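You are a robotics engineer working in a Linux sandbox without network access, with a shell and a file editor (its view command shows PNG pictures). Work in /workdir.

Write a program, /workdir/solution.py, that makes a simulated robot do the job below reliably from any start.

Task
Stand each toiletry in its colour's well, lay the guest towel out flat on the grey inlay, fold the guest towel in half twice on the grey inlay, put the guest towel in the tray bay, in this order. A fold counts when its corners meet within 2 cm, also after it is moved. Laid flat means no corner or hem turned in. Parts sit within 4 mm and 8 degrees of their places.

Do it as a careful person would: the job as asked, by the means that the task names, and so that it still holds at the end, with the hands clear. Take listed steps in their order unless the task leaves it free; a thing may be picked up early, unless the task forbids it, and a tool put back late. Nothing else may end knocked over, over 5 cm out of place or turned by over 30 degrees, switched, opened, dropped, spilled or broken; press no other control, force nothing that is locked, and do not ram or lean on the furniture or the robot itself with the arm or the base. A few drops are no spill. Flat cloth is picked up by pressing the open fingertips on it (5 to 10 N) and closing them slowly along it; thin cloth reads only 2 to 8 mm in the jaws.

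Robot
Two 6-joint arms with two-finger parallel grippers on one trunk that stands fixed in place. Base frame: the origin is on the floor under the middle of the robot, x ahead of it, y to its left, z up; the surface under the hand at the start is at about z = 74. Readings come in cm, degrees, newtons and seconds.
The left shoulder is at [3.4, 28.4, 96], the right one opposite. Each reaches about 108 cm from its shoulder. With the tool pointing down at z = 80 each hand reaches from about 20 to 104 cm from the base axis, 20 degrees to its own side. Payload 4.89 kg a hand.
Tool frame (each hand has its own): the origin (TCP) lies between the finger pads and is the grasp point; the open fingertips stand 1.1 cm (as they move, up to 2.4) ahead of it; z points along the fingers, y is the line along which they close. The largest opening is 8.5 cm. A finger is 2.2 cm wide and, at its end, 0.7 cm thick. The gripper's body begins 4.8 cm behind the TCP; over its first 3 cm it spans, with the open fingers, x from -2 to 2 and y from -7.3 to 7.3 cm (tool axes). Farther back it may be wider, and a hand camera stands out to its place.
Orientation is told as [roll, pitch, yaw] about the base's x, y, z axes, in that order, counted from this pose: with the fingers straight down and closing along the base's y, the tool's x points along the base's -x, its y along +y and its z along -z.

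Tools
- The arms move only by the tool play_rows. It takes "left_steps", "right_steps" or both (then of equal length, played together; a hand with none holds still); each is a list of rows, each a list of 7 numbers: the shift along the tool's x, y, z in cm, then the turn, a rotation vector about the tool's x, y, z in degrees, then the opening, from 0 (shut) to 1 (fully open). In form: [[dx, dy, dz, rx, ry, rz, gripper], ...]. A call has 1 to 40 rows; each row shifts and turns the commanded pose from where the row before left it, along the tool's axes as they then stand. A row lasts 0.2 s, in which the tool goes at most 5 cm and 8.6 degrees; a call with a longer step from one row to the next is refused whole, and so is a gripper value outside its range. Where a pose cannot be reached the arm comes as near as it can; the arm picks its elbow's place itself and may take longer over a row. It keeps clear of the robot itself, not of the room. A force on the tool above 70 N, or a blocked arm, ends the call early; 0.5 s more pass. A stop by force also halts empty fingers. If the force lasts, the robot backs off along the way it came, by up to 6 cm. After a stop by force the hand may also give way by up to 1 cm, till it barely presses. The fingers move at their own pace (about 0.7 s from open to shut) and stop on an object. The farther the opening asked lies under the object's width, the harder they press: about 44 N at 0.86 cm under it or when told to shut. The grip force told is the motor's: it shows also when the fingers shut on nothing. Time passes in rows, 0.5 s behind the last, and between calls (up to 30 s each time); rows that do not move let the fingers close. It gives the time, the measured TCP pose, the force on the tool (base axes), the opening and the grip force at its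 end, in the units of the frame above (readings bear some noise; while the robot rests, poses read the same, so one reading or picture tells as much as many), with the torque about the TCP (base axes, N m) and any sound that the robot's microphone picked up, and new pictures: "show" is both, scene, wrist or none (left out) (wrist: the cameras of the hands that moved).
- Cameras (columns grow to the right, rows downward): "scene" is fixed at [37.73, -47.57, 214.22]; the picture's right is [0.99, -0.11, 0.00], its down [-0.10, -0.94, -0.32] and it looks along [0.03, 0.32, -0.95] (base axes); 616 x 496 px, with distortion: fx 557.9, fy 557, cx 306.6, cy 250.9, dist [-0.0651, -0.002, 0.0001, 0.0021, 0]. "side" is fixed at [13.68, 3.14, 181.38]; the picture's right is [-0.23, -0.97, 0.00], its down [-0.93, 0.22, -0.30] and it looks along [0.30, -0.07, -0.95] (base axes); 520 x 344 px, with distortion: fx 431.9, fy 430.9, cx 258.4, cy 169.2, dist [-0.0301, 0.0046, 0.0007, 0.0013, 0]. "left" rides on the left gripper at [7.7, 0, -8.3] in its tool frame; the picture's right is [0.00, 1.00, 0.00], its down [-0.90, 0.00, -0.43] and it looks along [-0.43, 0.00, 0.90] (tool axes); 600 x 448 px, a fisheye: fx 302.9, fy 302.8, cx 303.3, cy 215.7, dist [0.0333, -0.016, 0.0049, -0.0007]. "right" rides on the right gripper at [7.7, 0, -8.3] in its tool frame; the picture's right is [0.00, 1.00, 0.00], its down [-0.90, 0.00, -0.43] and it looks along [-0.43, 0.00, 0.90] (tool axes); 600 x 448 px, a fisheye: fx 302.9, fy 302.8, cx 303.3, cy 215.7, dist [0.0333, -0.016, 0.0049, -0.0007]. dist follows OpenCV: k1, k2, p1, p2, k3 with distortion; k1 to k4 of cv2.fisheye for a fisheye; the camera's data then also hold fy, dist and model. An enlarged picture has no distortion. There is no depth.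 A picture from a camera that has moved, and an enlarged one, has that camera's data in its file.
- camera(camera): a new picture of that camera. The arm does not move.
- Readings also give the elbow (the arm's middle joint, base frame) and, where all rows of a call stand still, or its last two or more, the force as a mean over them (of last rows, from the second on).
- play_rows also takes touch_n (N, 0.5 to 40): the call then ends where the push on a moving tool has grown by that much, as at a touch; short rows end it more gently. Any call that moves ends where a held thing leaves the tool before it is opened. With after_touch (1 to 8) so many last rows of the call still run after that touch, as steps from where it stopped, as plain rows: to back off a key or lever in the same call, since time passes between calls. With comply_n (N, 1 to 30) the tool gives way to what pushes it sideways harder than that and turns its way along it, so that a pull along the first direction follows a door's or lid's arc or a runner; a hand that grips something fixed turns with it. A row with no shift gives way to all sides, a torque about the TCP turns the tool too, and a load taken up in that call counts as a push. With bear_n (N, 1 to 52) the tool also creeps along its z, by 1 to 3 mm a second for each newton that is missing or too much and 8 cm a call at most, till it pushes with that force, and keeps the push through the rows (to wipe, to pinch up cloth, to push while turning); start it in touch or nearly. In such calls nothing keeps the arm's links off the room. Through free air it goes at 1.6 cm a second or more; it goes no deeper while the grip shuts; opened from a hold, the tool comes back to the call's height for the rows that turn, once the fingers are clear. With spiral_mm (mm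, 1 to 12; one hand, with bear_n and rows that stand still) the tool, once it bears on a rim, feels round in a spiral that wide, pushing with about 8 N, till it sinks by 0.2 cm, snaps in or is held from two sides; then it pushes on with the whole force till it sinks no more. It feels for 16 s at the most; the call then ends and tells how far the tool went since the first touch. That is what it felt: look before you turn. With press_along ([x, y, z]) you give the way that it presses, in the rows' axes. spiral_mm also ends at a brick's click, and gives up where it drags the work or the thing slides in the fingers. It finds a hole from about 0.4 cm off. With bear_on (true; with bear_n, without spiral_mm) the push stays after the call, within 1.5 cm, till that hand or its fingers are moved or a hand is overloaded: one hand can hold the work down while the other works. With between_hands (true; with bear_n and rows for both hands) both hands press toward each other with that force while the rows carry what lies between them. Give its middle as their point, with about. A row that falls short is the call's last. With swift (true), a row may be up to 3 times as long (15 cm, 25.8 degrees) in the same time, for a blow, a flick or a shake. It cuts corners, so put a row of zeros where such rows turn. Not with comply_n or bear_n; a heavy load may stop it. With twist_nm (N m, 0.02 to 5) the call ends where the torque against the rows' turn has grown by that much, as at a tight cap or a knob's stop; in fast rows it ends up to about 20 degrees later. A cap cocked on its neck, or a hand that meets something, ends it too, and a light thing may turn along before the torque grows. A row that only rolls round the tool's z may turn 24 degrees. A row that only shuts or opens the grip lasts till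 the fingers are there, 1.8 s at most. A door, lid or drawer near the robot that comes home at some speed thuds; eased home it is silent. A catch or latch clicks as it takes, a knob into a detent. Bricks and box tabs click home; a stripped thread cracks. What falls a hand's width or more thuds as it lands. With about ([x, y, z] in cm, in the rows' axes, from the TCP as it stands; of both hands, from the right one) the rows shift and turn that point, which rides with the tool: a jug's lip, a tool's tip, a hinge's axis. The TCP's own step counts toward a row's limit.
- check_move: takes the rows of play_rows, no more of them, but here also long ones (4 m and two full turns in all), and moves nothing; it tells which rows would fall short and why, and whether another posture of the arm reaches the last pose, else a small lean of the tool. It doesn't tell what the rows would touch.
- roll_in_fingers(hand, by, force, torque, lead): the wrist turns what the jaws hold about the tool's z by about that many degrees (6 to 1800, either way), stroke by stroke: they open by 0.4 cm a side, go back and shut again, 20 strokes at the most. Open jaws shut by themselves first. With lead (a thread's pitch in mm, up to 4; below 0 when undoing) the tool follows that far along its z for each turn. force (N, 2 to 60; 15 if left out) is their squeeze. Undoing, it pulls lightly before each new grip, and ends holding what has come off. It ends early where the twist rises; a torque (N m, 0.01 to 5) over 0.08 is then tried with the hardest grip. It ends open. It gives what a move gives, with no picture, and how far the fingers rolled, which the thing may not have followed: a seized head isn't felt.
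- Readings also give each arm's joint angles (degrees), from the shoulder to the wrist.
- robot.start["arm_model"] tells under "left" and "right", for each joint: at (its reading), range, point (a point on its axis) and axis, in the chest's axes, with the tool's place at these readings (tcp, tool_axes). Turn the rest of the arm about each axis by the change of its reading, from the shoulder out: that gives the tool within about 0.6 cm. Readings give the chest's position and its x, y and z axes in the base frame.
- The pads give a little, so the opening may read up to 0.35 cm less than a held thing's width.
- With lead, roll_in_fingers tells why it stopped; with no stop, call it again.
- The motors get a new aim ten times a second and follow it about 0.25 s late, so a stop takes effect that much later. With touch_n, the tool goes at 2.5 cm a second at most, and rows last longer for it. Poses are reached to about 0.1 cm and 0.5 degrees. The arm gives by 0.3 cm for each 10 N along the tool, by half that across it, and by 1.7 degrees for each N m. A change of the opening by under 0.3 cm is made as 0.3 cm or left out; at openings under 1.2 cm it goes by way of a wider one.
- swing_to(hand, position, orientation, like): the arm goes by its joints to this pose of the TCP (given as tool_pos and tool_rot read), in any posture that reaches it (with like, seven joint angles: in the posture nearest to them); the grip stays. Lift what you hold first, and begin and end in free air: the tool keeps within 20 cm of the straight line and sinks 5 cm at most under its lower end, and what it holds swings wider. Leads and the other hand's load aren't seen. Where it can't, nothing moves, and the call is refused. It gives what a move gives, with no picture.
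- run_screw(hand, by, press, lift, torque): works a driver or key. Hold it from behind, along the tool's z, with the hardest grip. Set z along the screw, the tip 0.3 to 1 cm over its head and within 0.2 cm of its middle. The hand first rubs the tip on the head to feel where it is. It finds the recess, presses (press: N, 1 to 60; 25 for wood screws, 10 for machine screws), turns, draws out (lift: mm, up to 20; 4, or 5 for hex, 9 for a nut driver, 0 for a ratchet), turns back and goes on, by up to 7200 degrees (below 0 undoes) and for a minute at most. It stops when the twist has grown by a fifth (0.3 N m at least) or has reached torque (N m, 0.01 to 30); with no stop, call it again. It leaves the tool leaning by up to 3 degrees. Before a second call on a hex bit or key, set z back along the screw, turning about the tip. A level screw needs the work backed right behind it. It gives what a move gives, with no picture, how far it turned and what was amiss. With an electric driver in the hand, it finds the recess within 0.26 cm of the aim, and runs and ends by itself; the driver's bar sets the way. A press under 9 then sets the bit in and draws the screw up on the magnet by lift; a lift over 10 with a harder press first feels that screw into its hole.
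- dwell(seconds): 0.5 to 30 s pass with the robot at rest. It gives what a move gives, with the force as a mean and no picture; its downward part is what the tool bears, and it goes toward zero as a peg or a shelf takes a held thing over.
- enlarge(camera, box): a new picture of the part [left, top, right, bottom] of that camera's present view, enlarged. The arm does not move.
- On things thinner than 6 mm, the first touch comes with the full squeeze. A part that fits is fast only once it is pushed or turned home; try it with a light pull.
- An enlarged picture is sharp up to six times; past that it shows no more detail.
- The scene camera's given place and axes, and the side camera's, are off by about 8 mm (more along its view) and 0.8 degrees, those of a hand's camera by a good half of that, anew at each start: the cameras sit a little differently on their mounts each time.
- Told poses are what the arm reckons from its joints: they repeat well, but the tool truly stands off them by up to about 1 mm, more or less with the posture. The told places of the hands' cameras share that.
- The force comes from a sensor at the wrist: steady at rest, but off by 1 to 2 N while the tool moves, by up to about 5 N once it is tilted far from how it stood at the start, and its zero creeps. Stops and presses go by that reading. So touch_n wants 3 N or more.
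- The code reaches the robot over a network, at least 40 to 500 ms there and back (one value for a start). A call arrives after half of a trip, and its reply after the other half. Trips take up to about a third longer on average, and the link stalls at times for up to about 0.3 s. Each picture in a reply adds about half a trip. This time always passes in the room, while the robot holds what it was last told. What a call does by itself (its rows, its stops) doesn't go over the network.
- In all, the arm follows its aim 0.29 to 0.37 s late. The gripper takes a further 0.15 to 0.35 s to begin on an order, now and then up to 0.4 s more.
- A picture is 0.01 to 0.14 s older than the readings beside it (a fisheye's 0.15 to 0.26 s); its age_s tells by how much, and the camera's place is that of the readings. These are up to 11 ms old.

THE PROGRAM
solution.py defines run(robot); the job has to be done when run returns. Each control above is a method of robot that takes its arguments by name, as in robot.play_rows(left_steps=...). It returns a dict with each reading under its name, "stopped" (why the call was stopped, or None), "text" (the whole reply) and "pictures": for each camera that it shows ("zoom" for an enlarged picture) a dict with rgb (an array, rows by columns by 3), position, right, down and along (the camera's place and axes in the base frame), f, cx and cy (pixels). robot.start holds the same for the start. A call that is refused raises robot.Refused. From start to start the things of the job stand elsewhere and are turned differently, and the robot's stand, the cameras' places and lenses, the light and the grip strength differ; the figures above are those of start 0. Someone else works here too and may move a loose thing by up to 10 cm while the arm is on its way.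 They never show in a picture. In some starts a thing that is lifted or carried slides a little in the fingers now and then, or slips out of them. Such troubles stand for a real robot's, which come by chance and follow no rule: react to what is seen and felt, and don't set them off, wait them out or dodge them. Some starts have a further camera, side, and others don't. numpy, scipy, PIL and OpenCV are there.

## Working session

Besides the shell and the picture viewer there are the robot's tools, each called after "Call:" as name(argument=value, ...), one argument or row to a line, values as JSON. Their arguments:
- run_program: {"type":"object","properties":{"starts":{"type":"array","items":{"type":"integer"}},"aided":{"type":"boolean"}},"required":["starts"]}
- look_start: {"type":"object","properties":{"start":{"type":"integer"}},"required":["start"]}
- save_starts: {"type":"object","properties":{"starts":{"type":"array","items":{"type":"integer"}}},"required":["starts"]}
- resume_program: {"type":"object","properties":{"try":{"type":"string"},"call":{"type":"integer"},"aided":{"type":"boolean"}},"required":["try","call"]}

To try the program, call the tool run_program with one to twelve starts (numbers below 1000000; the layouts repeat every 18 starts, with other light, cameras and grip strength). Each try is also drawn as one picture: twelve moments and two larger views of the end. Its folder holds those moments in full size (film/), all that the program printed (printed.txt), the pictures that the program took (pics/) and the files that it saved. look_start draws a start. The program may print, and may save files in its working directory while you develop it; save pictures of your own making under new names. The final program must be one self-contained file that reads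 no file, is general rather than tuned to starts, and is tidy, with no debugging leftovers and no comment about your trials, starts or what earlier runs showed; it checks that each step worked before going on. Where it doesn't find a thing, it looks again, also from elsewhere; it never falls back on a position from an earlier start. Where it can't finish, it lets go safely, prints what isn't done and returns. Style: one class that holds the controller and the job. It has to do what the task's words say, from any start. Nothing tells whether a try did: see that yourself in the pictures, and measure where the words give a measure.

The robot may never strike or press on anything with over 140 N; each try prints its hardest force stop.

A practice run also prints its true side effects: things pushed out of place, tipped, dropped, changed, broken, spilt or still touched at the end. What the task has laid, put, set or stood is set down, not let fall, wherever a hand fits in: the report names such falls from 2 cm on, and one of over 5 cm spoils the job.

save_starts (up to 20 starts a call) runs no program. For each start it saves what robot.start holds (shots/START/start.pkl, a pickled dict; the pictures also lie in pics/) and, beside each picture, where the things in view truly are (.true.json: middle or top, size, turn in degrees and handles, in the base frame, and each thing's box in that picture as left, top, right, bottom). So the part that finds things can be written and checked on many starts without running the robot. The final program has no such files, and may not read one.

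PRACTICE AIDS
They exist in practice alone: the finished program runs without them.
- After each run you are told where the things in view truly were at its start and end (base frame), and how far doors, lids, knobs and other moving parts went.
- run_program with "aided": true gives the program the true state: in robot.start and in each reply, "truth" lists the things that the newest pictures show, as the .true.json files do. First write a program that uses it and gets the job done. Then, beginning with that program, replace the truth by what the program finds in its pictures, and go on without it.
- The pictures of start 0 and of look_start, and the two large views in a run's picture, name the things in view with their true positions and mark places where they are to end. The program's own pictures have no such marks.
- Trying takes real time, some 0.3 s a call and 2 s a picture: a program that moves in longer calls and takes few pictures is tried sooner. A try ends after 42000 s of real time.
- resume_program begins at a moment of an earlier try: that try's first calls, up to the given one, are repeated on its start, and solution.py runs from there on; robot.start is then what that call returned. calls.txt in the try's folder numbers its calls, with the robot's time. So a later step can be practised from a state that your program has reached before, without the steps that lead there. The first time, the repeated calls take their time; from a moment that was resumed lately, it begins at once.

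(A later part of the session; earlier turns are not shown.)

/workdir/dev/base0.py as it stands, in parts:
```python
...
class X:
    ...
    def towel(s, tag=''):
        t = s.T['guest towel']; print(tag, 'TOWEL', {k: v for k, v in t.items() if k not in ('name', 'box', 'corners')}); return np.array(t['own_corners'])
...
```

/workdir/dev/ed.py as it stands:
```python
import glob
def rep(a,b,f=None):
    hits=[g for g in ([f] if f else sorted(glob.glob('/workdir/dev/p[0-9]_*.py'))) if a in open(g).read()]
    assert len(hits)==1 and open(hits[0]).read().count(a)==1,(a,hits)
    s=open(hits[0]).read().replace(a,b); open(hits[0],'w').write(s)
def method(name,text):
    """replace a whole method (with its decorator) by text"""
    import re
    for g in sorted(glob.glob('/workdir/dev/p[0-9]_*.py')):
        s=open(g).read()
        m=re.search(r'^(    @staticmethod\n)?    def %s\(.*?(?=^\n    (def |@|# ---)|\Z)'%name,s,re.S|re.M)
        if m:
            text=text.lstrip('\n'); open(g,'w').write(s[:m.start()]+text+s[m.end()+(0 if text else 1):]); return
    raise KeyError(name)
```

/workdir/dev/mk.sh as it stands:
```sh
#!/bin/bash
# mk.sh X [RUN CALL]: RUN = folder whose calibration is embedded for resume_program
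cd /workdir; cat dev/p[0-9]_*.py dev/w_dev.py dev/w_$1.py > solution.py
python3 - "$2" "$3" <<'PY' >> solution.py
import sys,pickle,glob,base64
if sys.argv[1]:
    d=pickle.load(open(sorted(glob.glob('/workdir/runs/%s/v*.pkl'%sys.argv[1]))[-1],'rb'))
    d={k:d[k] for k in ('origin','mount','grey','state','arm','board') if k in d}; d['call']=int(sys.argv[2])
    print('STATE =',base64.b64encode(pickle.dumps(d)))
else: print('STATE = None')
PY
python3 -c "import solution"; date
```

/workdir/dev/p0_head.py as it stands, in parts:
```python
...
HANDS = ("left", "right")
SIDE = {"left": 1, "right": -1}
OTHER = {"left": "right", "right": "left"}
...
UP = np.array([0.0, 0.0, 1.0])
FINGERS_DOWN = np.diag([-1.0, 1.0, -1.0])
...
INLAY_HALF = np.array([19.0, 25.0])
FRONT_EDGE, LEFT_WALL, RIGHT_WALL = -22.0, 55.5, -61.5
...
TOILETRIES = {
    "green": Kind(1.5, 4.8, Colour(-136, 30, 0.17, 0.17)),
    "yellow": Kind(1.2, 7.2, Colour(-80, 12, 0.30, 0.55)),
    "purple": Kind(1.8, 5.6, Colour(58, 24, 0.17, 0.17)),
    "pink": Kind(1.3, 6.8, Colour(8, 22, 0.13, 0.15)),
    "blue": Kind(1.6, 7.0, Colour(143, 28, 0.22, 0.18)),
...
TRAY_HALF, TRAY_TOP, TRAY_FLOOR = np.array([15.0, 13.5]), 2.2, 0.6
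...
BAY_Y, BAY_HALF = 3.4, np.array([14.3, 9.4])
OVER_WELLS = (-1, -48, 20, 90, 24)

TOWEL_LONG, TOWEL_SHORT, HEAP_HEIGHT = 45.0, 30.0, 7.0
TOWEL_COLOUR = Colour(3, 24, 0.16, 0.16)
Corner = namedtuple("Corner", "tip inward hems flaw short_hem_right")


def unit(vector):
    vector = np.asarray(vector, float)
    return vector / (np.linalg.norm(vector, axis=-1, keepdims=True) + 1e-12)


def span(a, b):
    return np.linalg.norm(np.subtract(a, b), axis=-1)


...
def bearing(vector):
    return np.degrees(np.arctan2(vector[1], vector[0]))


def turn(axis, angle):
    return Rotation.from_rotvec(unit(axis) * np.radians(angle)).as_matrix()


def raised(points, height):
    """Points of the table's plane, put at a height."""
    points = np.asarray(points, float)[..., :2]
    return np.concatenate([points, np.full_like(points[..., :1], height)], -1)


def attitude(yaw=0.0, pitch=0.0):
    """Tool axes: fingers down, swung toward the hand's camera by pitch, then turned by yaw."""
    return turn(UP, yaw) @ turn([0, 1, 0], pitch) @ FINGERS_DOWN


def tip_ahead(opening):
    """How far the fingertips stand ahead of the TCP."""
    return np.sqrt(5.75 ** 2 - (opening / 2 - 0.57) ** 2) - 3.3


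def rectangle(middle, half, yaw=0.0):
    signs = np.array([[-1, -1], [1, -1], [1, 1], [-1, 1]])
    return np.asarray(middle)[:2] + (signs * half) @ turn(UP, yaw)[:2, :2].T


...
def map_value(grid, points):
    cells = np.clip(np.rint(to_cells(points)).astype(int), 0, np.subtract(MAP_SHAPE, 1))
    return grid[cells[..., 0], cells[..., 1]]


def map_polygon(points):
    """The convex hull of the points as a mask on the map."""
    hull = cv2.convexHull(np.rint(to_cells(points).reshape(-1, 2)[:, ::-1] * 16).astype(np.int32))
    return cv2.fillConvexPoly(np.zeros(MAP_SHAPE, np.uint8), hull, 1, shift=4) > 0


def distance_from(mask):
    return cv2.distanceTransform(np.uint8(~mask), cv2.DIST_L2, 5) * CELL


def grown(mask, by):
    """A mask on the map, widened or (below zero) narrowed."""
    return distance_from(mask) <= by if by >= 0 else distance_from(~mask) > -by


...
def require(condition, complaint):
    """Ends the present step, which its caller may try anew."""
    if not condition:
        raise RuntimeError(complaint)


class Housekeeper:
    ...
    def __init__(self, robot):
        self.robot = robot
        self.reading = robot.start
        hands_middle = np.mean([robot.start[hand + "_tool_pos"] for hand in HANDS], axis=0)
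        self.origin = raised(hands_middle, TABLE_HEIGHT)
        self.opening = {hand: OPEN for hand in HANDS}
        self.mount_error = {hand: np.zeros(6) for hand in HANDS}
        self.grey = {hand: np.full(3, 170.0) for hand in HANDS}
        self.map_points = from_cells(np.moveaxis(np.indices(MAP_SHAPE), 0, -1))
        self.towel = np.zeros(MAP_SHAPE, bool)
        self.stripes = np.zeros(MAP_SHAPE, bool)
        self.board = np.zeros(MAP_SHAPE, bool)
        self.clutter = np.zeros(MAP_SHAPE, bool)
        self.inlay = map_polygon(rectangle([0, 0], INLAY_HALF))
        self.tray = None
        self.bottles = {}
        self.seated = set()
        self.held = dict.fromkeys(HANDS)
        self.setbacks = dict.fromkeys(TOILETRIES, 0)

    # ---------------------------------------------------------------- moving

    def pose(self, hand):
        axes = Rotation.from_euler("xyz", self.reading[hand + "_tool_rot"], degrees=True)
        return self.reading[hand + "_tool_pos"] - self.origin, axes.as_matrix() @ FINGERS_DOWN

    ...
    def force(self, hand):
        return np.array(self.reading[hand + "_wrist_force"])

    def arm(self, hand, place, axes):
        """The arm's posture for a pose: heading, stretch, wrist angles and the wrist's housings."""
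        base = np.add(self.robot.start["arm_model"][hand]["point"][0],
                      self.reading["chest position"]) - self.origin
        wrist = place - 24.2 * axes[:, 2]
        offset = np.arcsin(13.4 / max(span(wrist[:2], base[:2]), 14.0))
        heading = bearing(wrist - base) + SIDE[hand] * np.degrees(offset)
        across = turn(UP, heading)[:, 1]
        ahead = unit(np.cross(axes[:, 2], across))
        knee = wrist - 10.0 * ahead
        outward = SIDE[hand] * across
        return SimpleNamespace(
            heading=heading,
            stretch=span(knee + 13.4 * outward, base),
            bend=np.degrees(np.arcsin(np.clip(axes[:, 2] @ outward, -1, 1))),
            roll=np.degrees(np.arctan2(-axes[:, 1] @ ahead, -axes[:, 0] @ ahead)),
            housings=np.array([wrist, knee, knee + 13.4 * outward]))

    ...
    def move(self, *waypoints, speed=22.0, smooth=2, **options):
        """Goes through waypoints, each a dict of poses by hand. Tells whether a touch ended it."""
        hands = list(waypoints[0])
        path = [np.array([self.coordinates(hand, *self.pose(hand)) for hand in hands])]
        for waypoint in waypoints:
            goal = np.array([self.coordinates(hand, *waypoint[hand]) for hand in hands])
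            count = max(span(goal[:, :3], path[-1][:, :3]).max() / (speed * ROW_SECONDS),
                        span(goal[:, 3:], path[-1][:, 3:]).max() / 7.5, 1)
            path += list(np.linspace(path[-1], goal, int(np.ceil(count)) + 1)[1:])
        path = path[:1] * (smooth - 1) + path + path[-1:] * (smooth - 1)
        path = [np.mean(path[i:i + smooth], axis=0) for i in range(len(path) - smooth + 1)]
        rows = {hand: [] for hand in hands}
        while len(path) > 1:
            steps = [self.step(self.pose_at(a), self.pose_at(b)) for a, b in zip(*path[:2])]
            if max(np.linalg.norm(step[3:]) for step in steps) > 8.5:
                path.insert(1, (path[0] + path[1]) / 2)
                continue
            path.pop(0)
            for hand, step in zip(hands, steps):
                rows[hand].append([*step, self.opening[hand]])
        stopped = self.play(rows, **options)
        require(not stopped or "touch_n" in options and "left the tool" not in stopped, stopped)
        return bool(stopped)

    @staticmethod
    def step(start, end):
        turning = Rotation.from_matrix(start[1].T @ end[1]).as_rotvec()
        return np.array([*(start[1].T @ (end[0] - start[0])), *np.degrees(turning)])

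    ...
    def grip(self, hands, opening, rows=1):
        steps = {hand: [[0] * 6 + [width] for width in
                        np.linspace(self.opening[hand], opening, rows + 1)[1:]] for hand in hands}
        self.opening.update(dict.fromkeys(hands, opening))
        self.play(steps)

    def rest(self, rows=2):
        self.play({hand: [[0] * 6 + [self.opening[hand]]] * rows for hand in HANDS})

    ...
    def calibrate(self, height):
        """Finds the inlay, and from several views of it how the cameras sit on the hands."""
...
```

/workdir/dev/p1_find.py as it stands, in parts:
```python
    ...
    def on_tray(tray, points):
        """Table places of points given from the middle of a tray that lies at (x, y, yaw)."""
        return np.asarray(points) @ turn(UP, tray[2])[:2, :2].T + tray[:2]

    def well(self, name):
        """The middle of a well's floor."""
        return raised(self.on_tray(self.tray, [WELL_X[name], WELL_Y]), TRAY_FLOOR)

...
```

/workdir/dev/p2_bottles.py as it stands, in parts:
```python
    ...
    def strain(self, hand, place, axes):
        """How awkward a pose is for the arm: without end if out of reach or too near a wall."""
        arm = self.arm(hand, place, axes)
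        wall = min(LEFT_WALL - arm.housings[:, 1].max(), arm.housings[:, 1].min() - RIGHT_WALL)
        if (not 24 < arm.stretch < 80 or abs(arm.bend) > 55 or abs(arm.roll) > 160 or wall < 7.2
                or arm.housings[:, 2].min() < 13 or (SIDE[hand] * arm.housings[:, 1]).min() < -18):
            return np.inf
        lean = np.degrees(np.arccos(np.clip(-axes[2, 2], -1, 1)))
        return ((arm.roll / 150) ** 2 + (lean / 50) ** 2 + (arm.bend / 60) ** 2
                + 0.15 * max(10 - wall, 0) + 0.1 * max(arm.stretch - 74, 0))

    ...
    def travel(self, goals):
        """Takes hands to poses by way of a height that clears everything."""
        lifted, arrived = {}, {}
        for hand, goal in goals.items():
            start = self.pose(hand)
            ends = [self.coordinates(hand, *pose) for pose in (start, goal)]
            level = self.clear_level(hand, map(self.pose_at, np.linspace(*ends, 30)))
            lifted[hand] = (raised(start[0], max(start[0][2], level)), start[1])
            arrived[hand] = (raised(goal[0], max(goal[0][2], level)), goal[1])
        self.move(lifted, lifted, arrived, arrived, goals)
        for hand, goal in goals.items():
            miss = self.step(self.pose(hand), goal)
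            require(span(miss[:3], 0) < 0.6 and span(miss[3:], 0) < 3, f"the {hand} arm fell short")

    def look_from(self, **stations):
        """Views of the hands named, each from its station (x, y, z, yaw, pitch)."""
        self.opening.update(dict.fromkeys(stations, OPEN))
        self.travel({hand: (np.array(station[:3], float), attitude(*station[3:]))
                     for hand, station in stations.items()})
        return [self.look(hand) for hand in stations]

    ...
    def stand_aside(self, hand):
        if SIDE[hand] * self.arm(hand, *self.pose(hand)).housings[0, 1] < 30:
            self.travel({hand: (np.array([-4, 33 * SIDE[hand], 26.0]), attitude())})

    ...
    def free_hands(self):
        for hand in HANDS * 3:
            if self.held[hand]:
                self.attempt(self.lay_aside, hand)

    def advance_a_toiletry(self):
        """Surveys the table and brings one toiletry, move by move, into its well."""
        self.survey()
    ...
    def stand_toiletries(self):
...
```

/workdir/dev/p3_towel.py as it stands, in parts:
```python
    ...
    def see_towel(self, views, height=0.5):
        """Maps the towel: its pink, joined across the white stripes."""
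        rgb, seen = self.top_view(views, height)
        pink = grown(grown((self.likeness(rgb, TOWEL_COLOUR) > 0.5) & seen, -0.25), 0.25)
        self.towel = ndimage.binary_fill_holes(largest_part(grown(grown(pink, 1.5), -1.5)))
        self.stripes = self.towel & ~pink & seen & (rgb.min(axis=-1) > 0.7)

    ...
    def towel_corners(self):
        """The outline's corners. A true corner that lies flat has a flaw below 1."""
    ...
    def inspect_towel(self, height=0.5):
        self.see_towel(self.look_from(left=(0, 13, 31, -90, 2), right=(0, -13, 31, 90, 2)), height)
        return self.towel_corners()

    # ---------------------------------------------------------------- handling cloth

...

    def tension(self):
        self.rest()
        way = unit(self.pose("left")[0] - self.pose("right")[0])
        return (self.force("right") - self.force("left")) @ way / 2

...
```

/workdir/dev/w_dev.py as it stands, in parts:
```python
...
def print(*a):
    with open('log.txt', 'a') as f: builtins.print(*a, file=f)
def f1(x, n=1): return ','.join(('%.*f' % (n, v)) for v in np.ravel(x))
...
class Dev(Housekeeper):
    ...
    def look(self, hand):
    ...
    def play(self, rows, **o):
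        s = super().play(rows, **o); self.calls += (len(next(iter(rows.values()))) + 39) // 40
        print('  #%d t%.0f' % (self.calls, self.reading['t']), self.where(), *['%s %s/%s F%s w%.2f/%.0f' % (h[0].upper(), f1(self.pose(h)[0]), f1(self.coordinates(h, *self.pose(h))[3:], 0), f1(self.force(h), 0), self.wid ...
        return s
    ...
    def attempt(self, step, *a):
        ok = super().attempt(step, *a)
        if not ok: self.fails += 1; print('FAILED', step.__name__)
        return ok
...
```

```bash
cd /workdir/dev && cp p3_towel.py old_p3.txt
python3 - <<'EOF'
from ed import *
s=open('p3_towel.py').read()
s=s[:s.index("    # ---------------------------------------------------------------- handling cloth")]
s+='''    def squared(self, corners, size, play):
        """The four corners, if the towel lies on the inlay as a rectangle of this size, else None."""
        tips = np.array([max((corner.tip for corner in corners), key=way.dot)
                         for way in rectangle([0, 0], 1)])
        shape = map_polygon(tips)
        ragged = self.towel & ~grown(shape, play) | grown(shape, -play) & ~self.towel
        sides = span(tips, np.roll(tips, -1, axis=0))
        if (ragged.any() or np.abs(sides - np.tile(size, 2)).max() > play
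                or (np.abs(tips) > INLAY_HALF + 0.3).any()):
            return None
        return Quad(*tips)

    # ---------------------------------------------------------------- handling cloth

    def fingertips(self, hand):
        place, axes = self.pose(hand)
        return place + tip_ahead(0) * axes[:, 2]

    def spacing(self):
        return span(*map(self.fingertips, HANDS))

    def fingertips_at(self, hand, point, axes):
        """The pose with the shut fingers' tips at a point, leaning as far as the arm's reach needs."""
        across = turn(UP, self.arm(hand, point, FINGERS_DOWN).heading)[:, 1]
        for angle in range(0, 45, 2):
            leaning = turn(across, -angle) @ axes
            place = point - tip_ahead(0) * leaning[:, 2]
            if self.arm(hand, place, leaning).stretch < 80:
                break
        return place, leaning

    def pinch(self, grasps, opening, layers=1):
        """Presses the fingertips on the cloth and shuts them, the inner finger keeping its place."""
        self.opening.update(dict.fromkeys(grasps, opening))
        widths = np.linspace(opening, 0.5 * max(layers - 2, 0), 6)
        goals, rows = {}, {}
        for hand, (spot, axes, inward) in grasps.items():
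            closing = axes[:, 1] * np.sign(axes[:2, 1] @ inward) / 2
            height = max(LAYER * layers - opening * closing[2], (opening + 1.4) * closing[2]) + 1.1
            between = raised(spot - opening * closing[:2], map_value(self.ground(), spot) + height)
            goals[hand] = self.fingertips_at(hand, between, axes)
            stride = (widths[0] - widths[1]) * closing * [1, 1, -1] @ goals[hand][1]
            rows[hand] = ([[0] * 6 + [opening]] * 8
                          + [[*stride, 0, 0, 0, width] for width in widths[1:]] + [[0] * 7] * 4)
        self.travel(goals)
        self.opening.update(dict.fromkeys(grasps, 0))
        self.play(rows, bear_n=10 if layers < 3 else 12)
        self.check_hold(grasps, layers)

    def holds_cloth(self, hand, layers=1):
        return self.opening[hand] == 0 and self.width(hand) > 0.24 * layers - 0.1

    def check_hold(self, hands=HANDS, layers=1):
        for hand in hands:
            require(self.holds_cloth(hand, layers), f"the {hand} hand has no good hold of the towel")

    @staticmethod
    def corner_grasp(corner, inset):
        """The grasp that gathers a corner from both sides."""
        return Grasp(corner.tip + inset * corner.inward, attitude(bearing(corner.inward)), np.zeros(2))

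    @staticmethod
    def hem_grasp(corner, toward):
        """The grasp across that hem of a corner which leads toward a place."""
        along, inward = sorted(corner.hems, key=lambda hem: hem @ (corner.tip - toward))
        return Grasp(corner.tip + 1.3 * along + 2.6 * inward, attitude(bearing(along)), inward)

    def release(self, hands, opening=4.0, onward=(0, 0)):
        self.grip(hands, opening, rows=3)
        poses = {hand: self.pose(hand) for hand in hands}
        self.move(*({hand: (place + raised(np.multiply(onward, share), lift), axes)
                     for hand, (place, axes) in poses.items()} for share, lift in ((0.4, 1.5), (1, 7))),
                  speed=7)

    def abreast(self, x, z, spacing, slanted=None):
        """Poses of both hands, side by side. A slanted hand holds its corner gathered."""
        room = self.map_points[self.board][:, 1].min(initial=INLAY_HALF[1])
        middle = np.clip((room - INLAY_HALF[1]) / 2, -2.2, 0)
        return {hand: self.fingertips_at(
            hand, np.array([x + 1.2 * (hand == slanted), middle + side * spacing / 2, z]),
            attitude(-side * (125 if hand == slanted else 90))) for hand, side in SIDE.items()}

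    def tension(self):
        self.rest()
        way = unit(self.pose("left")[0] - self.pose("right")[0])
        return (self.force("right") - self.force("left")) @ way / 2

    def stretch(self, z, slanted=None):
        """Holds the towel up and parts the hands till it is taut. Returns their spacing."""
        spacing = np.clip(self.spacing() - 3, 20, 38)
        self.move(self.abreast(-8, z, spacing, slanted), smooth=5)
        slack, pull = self.tension(), 0
        while spacing < TOWEL_LONG and pull < 2:
            spacing += 1.5 if pull < 0.6 else 0.6
            self.move(self.abreast(-8, z, spacing, slanted), speed=5, smooth=1)
            pull = self.tension() - slack
        self.check_hold()
        return spacing - np.interp(pull, [3, 8], [0, 0.7])

    def drag_over_edge(self, z, spacing, end, slanted=None):
        """Hangs the towel in front of the table and draws it up over the edge, which trails it flat."""
        way = [(FRONT_EDGE - 5, z), (FRONT_EDGE - 5, z - 18), (0, 6), (end, 1.0)]
        poses = [self.abreast(*point, spacing, slanted) for point in way]
        self.move(*poses[:2], smooth=5)
        self.move(*poses[2:], speed=15, smooth=3)
        self.check_hold()

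    def trail_out(self, hand):
        """Hangs the towel from one hand and trails it sideways over the inlay."""
        side = SIDE[hand]
        place, axes = self.pose(hand)
        self.move({hand: (raised(place, max(place[2], 12)), axes)},
                  {hand: ([-6, -7 * side, 54], attitude(-60 * side, -25))}, speed=20, smooth=6)
        self.move({hand: ([-6, 9 * side, 45], attitude(-75 * side, -10))},
                  {hand: ([-6, 26 * side, 32], attitude(-90 * side))}, speed=15, smooth=6)
        self.check_hold([hand])

    def put_towel_down(self):
        """Ends a step that went wrong with the towel on the inlay and both hands free."""
        if all(map(self.holds_cloth, HANDS)) or not any(map(self.holds_cloth, HANDS)):
            hand = "right"
        else:
            hand = next(filter(self.holds_cloth, HANDS))
        if self.holds_cloth(hand) and self.fingertips(hand)[2] > 3:
            self.grip([OTHER[hand]], 4.0)
            self.stand_aside(OTHER[hand])
            self.trail_out(hand)
            self.move({hand: ([-2, 22 * SIDE[hand], 4], attitude(-90 * SIDE[hand]))}, speed=12)
        shut = [hand for hand in HANDS if self.opening[hand] == 0]
        if shut:
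            self.release(shut)

    # ---------------------------------------------------------------- spreading the towel

    def pinchable(self):
        """Where the fingers can press on level ground, clear of rims, bottles and walls."""
        ground = self.ground()
        steps = cv2.morphologyEx(ground, cv2.MORPH_GRADIENT, np.ones((3, 3))) > 1
        x, y = np.moveaxis(self.map_points, -1, 0)
        return ~grown(steps, 4) & (x > FRONT_EDGE + 1) & (x < 30) & (y > self.tray[1] + 3) & (y < 32)

    def first_corner(self, corners):
        """The corner most likely to be a true and free one, else any place to take the towel by."""
        pinchable, middle = self.pinchable(), self.map_points[self.towel].mean(axis=0)
        corners = [c for c in corners if map_value(pinchable, c.tip + 2.5 * c.inward)]
        if corners:
            return max(corners, key=lambda c: span(c.tip, middle + [1.5, 0]) - c.flaw
                       + 3 * abs(c.short_hem_right) + self.variety * self.chance.random())
        spots = self.map_points[pinchable & grown(self.towel, -2)]
        require(len(spots), "the towel is out of reach")
        return Corner(min(spots, key=np.linalg.norm) - [2.5, 0], np.array([1.0, 0]), None, 1, 0)

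    def unfold(self, corners):
        """From any heap to a hold on both corners of a long hem, by way of the diagonal."""
        corner = self.first_corner(corners)
        self.variety += 2
        hand = "left" if corner.short_hem_right > -0.1 and corner.tip[1] > -26 else "right"
        other, side = OTHER[hand], SIDE[hand]
        self.stand_aside(other)
        self.pinch({hand: self.corner_grasp(corner, 2.5)}, 4.5)
        self.trail_out(hand)

        self.see_towel(self.look_from(**{other: (-6, -side, 20, 90 * side, 5)}))
        outline = self.outline()
        end = outline[side * outline[:, 1] < (side * outline[:, 1]).min() + 0.8].mean(axis=0)
        near = self.map_points[self.towel & (span(self.map_points, end) < 8)].mean(axis=0)
        require(side * end[1] < 12, "the towel does not trail out")
        self.pinch({other: self.corner_grasp(Corner(end, unit(near - end), None, 1, 0), 1.8)}, 4.5)
        spacing = self.stretch(30)
        self.drag_over_edge(30, spacing, 12)
        require(spacing > TOWEL_LONG - 1, "the towel was not held by opposite corners")

        self.release([hand])
        self.see_towel(self.look_from(**{hand: (-3, 10 * side, 20, 0, 10)}))
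        flap = min(self.towel_corners(), key=lambda corner: span(corner.tip, (-13, 11 * side)))
        require(span(flap.tip, (-13, 11 * side)) < 9, "the towel shows no flap")
        self.pinch({hand: self.hem_grasp(flap, self.fingertips(other)[:2])}, 3.7)
        return other

    def long_hem(self, corners):
        """Grasps for both hands at two clean corners of a long hem, the nearer hem first, or None."""
        pinchable = self.pinchable()
        clean = [c for c in corners if c.flaw < 1 and map_value(pinchable, c.tip + c.inward)]
        pairs = [(left, right) for left, right in product(clean, clean)
                 if left.tip[1] - right.tip[1] > 30 and 39 < span(left.tip, right.tip) < TOWEL_LONG + 1
                 and left.short_hem_right * right.short_hem_right < -0.3]
        if not pairs:
            return None
        left, right = min(pairs, key=lambda pair: pair[0].tip[0] + pair[1].tip[0])
        return {"left": self.hem_grasp(left, right.tip), "right": self.hem_grasp(right, left.tip)}

    def lay_out(self, corners):
        """Takes the towel by the corners of a long hem and lays it on the inlay."""
        grasps, slanted = self.long_hem(corners), None
        if grasps and self.relays < 2:
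            self.pinch(grasps, 3.7)
            self.relays += 1
        else:
            self.relays = 0
            slanted = self.unfold(corners)
        self.drag_over_edge(35, self.stretch(35, slanted), 10, slanted)
        self.release(HANDS, 2.8, (4, 0))

    def spread_towel(self):
        for _ in range(12):
            corners = self.inspect_towel()
            if self.squared(corners, FIRST_FOLD.size, FIRST_FOLD.play):
                return
            if not self.attempt(self.lay_out, corners):
                self.free_hands()
        raise RuntimeError("the towel does not come to lie flat")

    # ---------------------------------------------------------------- folding and stowing

    @staticmethod
    def edge(start, end):
        """The frame of an edge: its start and its heading."""
        return np.array([*start, bearing(end - start)])

    def edge_grasps(self, edge, length, style, depth, lean):
        """Both hands' grasps at an edge, the left one near its start. Depth and lean count leftward."""
        tilt = turn(UP, edge[2]) @ turn([1, 0, 0], lean)
        return {hand: Grasp(placed(edge, [along, depth]), tilt @ attitude(0, -SIDE[hand] * style.splay),
                            depth * tilt[:2, 1])
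                for hand, along in zip(HANDS, (style.inset, style.inset + length))}

    def take_edge(self, style):
        """Pinches up one edge of the towel with both hands. Returns where its corners lay."""
        for _ in range(3):
            quad = self.squared(self.inspect_towel(0.2 + 0.33 * style.layers), style.size, style.play)
            require(quad, "the towel does not lie square on the inlay")
            start, end = (getattr(quad, name) for name in style.edge)
            grasps = self.edge_grasps(self.edge(start, end), span(start, end) - 2 * style.inset,
                                      style, style.depth, style.lean)
            if self.attempt(self.pinch, grasps, style.opening, style.layers):
                return quad
            self.release(HANDS, style.opening)
        raise RuntimeError("the towel's edge cannot be pinched up")

    def lead_edge(self, style, length, *stages, speed=12):
        """Leads the held edge through stages, each an edge's frame, a depth, a height and a lean."""
        self.move(*({hand: self.fingertips_at(hand, raised(grasp.spot, height), grasp.axes)
                     for hand, grasp in self.edge_grasps(edge, length, style, depth, lean).items()}
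                    for edge, depth, height, lean in stages), speed=speed, smooth=3)
        self.check_hold()

    def fold(self, style, onto, overhang, shift, end_lean):
        """Lays one edge on the opposite one. The hem falls open by the overhang beyond the fingers."""
        def stage(share, height):
            return (source + share * (target - source), style.depth - share * (style.depth + overhang),
                    height, style.lean + share * (end_lean - style.lean))

        quad = self.take_edge(style)
        length = self.spacing()
        ends = [getattr(quad, name) for name in onto]
        source, target = self.edge(*(getattr(quad, name) for name in style.edge)), self.edge(*ends)
        way = span(source[:2], target[:2]) - 2 * abs(style.depth)
        self.lead_edge(style, length, stage(0.1, 0.1 * way + 0.8), stage(0.45, 0.42 * way + 1),
                       stage(0.6, 0.42 * way + 1))
        self.see_towel([self.look(hand) for hand in HANDS], 0.2 + 0.33 * style.layers)
        seen = [corner.tip for corner in self.towel_corners() if corner.flaw < 1.5]
        ends = [next((tip for tip in seen if span(tip, end) < 2.5), end) for end in ends]
        target = self.edge(*ends)
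        target[:2] = placed(target, [shift, 0])
        height = 0.6 + style.layers
        self.lead_edge(style, length, stage(0.97, height + 2.5), stage(1, height))
        self.release(HANDS, 2.5, 5 * unit(target[:2] - source[:2]))

    def stow(self):
        """Hangs the folded towel from its crease, turns it and trails it into the bay."""
        style = CARRY
        quad = self.take_edge(style)
        length = self.spacing() - 0.2
        width = (span(quad.far_left, quad.near_left) + span(quad.far_right, quad.near_right)) / 2
        hanging = width + style.depth
        source = self.edge(quad.far_left, quad.far_right)
        bay = np.array([*placed(self.tray, [-TOWEL_LONG / 4, BAY_Y + width / 2]), self.tray[2]])
        self.lead_edge(style, length, (source, style.depth - 2, 6, style.lean),
                       *((source + share * (bay - source), 4 - width, hanging + 8, style.lean)
                         for share in np.linspace(0, 1, 7)))
        self.check_hold(layers=3)
        self.lead_edge(style, length, *((bay, depth, TRAY_FLOOR + height, style.lean) for depth, height in (
            (-width, hanging + 4), (-width, hanging), (style.depth - 1, 4.5), (style.depth, 2.2))), speed=8)
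        self.release(HANDS, style.opening, (0, 2.5))

    def fold_and_stow(self):
        self.spread_towel()
        self.fold(FIRST_FOLD, ("near_left", "far_left"), overhang=2.6, shift=-0.8, end_lean=0)
        self.fold(SECOND_FOLD, ("near_left", "near_right"), overhang=-2.7, shift=0, end_lean=25)
        self.stow()
'''
open('p3_towel.py','w').write(s)
rep('''Corner = namedtuple("Corner", "tip inward hems flaw short_hem_right")
''','''Corner = namedtuple("Corner", "tip inward hems flaw short_hem_right")
Quad = namedtuple("Quad", "near_right far_right far_left near_left")
Grasp = namedtuple("Grasp", "spot axes inward")

# How the towel lies before each of its three moves, and how both hands take its edge for that.
Style = namedtuple("Style", "layers size play edge inset depth opening lean splay")
FIRST_FOLD = Style(1, (29.8, 44.8), 1.1, ("near_right", "far_right"), 1.3, 2.8, 3.9, 0, 0)
SECOND_FOLD = Style(2, (30.0, 21.7), 2.2, ("far_left", "far_right"), 1.8, -3.2, 4.6, -10, 0)
CARRY = Style(4, (15.0, 22.3), 2.2, ("far_left", "far_right"), 2.8, -3.5, 5.0, -25, 13)
''')
rep("TOWEL_LONG, TOWEL_SHORT, HEAP_HEIGHT = 45.0, 30.0, 7.0","# The towel.\nTOWEL_LONG, LAYER, HEAP_HEIGHT = 45.0, 0.6, 7.0")
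method('on_tray','')
import glob
for f in glob.glob('p[0-9]_*.py'):
    t=open(f).read().replace('self.on_tray(','placed('); open(f,'w').write(t)
rep('''def rectangle(middle, half, yaw=0.0):
    signs = np.array([[-1, -1], [1, -1], [1, 1], [-1, 1]])
    return np.asarray(middle)[:2] + (signs * half) @ turn(UP, yaw)[:2, :2].T
''','''def rectangle(middle, half):
    return np.array([[-1, -1], [1, -1], [1, 1], [-1, 1]]) * half + middle


def placed(frame, points):
    """Table places of points that are given in a frame (x, y, yaw)."""
    return np.asarray(points) @ turn(UP, frame[2])[:2, :2].T + frame[:2]
''')
rep("        self.setbacks = dict.fromkeys(TOILETRIES, 0)\n","""        self.setbacks = dict.fromkeys(TOILETRIES, 0)
        self.relays = self.variety = 0
        self.chance = np.random.default_rng(0)
""")
rep('''        for hand, goal in goals.items():
            miss = self.step(self.pose(hand), goal)
            require(span(miss[:3], 0) < 0.6 and span(miss[3:], 0) < 3, f"the {hand} arm fell short")
''','')
rep('''stopped, stopped)
        return bool(stopped)''','''stopped, stopped)
        for hand in [] if stopped else hands:
            miss = self.step(self.pose(hand), waypoints[-1][hand])
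            require(span(miss[:3], 0) < 1 and span(miss[3:], 0) < 5, f"the {hand} arm fell short")
        return bool(stopped)''')
rep('''        for waypoint in waypoints:
            goal =''','''        for waypoint in waypoints:
            require(all(self.arm(hand, *waypoint[hand]).wall > 6.2 for hand in hands), "a wall is in the way")
            goal =''')
rep('''        outward = SIDE[hand] * across
''','''        outward = SIDE[hand] * across
        housings = np.array([wrist, knee, knee + 13.4 * outward])
''')
rep("stretch=span(knee + 13.4 * outward, base),","stretch=span(housings[2], base),")
rep("housings=np.array([wrist, knee, knee + 13.4 * outward]))","housings=housings,\n            wall=min(LEFT_WALL - housings[:, 1].max(), housings[:, 1].min() - RIGHT_WALL))")
rep("        wall = min(LEFT_WALL - arm.housings[:, 1].max(), arm.housings[:, 1].min() - RIGHT_WALL)\n","")
rep("or wall < 7.2","or arm.wall < 7.2"); rep("10 - wall","10 - arm.wall")
rep('''                self.attempt(self.lay_aside, hand)
''','''                self.attempt(self.lay_aside, hand)
            elif self.opening[hand] == 0:
                self.attempt(self.put_towel_down)
''')
t=open('w_dev.py').read()
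t=t.replace('''    def tension(self):''','''    def squared(self, corners, size, play):
        q = super().squared(corners, size, play)
        tips = np.array([max((corner.tip for corner in corners), key=way.dot) for way in rectangle([0, 0], 1)]); shape = map_polygon(tips)
        print('SQUARED', bool(q), 'sides', f1(span(tips, np.roll(tips, -1, axis=0))), 'out %.1f in %.1f' % (distance_from(shape)[self.towel].max(), distance_from(~shape)[~self.towel].max())); return q
    def release(self, *a):
        if len(self.seated) == 6: print('TIPS', *[f1(self.fingertips(k)) for k in HANDS])
        super().release(*a)
    def tension(self):''')
open('w_dev.py','w').write(t)
EOF
grep -n "rectangle(" p*.py | cut -c1-150
cat > w_a.py <<'EOF'
def main(h):
    if not h.seated:
        h.calibrate(30)
        if not h.stand_toiletries(): return 'bottles'
    h.fold_and_stow()
    h.stand_aside('left'); h.look_from(right=(-1, -38, 25, 0, 20)); h.look_from(right=OVER_WELLS); return True
EOF
./mk.sh a 013_start12 244
```

```text
p0_head.py:113:def rectangle(middle, half):
p0_head.py:197:        self.inlay = map_polygon(rectangle([0, 0], INLAY_HALF))
p1_find.py:243:                heights[map_polygon(placed(self.tray, rectangle([0, y], half)))] = height
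p3_towel.py:54:                         for way in rectangle([0, 0], 1)])
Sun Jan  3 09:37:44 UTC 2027
```

Call:
resume_program(
  try="013_start12",
  call=244,
  aided=true,
)

```text
start 12: the program ran to its end; ended at 1520 s after 414 calls; force stops 0; side effects: none; picture: runs/029_start12/film.png
truly, at the start (base frame, cm): bath oil flask middle [66.5, 25.1, 78.7], turned -90.0 degrees; mouthwash flask middle [51.7, 21.4, 78.4], turned -152.0 degrees; hand cream flask middle [59.8, 16.6, 75.3], turned -180.0 degrees; bath salts jar middle [63.5, 30.2, 77.7], turned -176.0 degrees; sun lotion flask middle [79.5, 31.4, 75.2], turned -93.0 degrees; lip balm pot middle [48.6, 30.3, 77.3], turned -82.0 degrees; guest towel middle [57.5, -6.3, 76.4], its own corners [[53.6, -6.6, 74.3], [66.1, -13.9, 74.3], [69.0, -1.7, 74.3], [41.6, -5.1, 74.3]], 26% lying open; grey inlay top [61.0, -6.0, 74.0], turned -90.0 degrees; tray bay top [60.0, -43.1, 74.6], turned -90.0 degrees; work board middle [60.0, 25.5, 74.4], turned -90.0 degrees; bath tray middle [60.0, -46.5, 75.1], turned -90.0 degrees; letter box door of flat 8 middle [44.2, -69.6, 100.7], turned to 0.0 degrees (shut 0.0, open 88.0); letter flap of flat 8 middle [44.2, -69.6, 104.0], turned to -0.0 degrees (shut 0.0, open 80.0); letter box door of flat 7 middle [71.2, -69.6, 100.7], turned to 0.0 degrees (shut 0.0, open 88.0); letter flap of flat 7 middle [71.2, -69.6, 104.0], turned to -0.0 degrees (shut 0.0, open 80.0); letter box door of flat 6 middle [44.2, -69.6, 113.2], turned to 0.0 degrees (shut 0.0, open 88.0)
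truly, at the end (base frame, cm): bath oil flask middle [72.2, -55.1, 78.4], turned 165.0 degrees; mouthwash flask middle [67.4, -55.1, 78.1], turned 148.0 degrees; hand cream flask middle [62.5, -55.1, 78.0], turned 161.0 degrees; bath salts jar middle [57.5, -55.1, 77.4], turned 64.0 degrees; sun lotion flask middle [52.7, -55.1, 78.2], turned -41.0 degrees; lip balm pot middle [47.8, -55.1, 77.0], turned 158.0 degrees; guest towel middle [67.4, -1.7, 75.3], its own corners [[50.1, 11.0, 74.5], [58.9, -4.4, 78.3], [74.8, -26.9, 74.3], [72.3, 13.7, 76.4]], 43% lying open; grey inlay top [61.0, -6.0, 74.0], turned -90.0 degrees; tray bay top [60.0, -43.1, 74.6], turned -90.0 degrees; work board middle [60.0, 25.5, 74.4], turned -90.0 degrees; bath tray middle [60.0, -46.5, 75.1], turned -90.0 degrees; blue shorts middle [109.7, 28.4, 78.1], its own corners (two of the hem, then the upper outer ends) [[103.9, 30.4, 74.2], [105.0, 19.0, 74.1], [115.4, 18.4, 74.2], [117.5, 31.2, 75.8]], the middle of its top edge [111.1, 22.3, 74.1], 15% lying open
truly, parts that move: letter box door of flat 8 turns from 0 (shut) to 88 (open) degrees: 0 at the start, 0 to 0 on the way, 0 at the end; letter flap of flat 8 turns from 0 (shut) to 80 (open) degrees: -0 at the start, -0 to -0 on the way, -0 at the end; letter box door of flat 7 turns from 0 (shut) to 88 (open) degrees: 0 at the start, 0 to 0 on the way, 0 at the end; letter flap of flat 7 turns from 0 (shut) to 80 (open) degrees: -0 at the start, -0 to -0 on the way, -0 at the end; letter box door of flat 6 turns from 0 (shut) to 88 (open) degrees: 0 at the start, 0 to 0 on the way, 0 at the end; letter box lock of flat 8 turns from 0 (shut) to 90 (open) degrees: 0 at the start, 0 to 0 on the way, 0 at the end
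spread_towel()
    ~~~~~~~~~~~~~~~~~^^
  File "solution.py", line 1309, in spread_towel
    raise RuntimeError("the towel does not come to lie flat")
RuntimeError: the towel does not come to lie flat

None fails 1 real 3535
```

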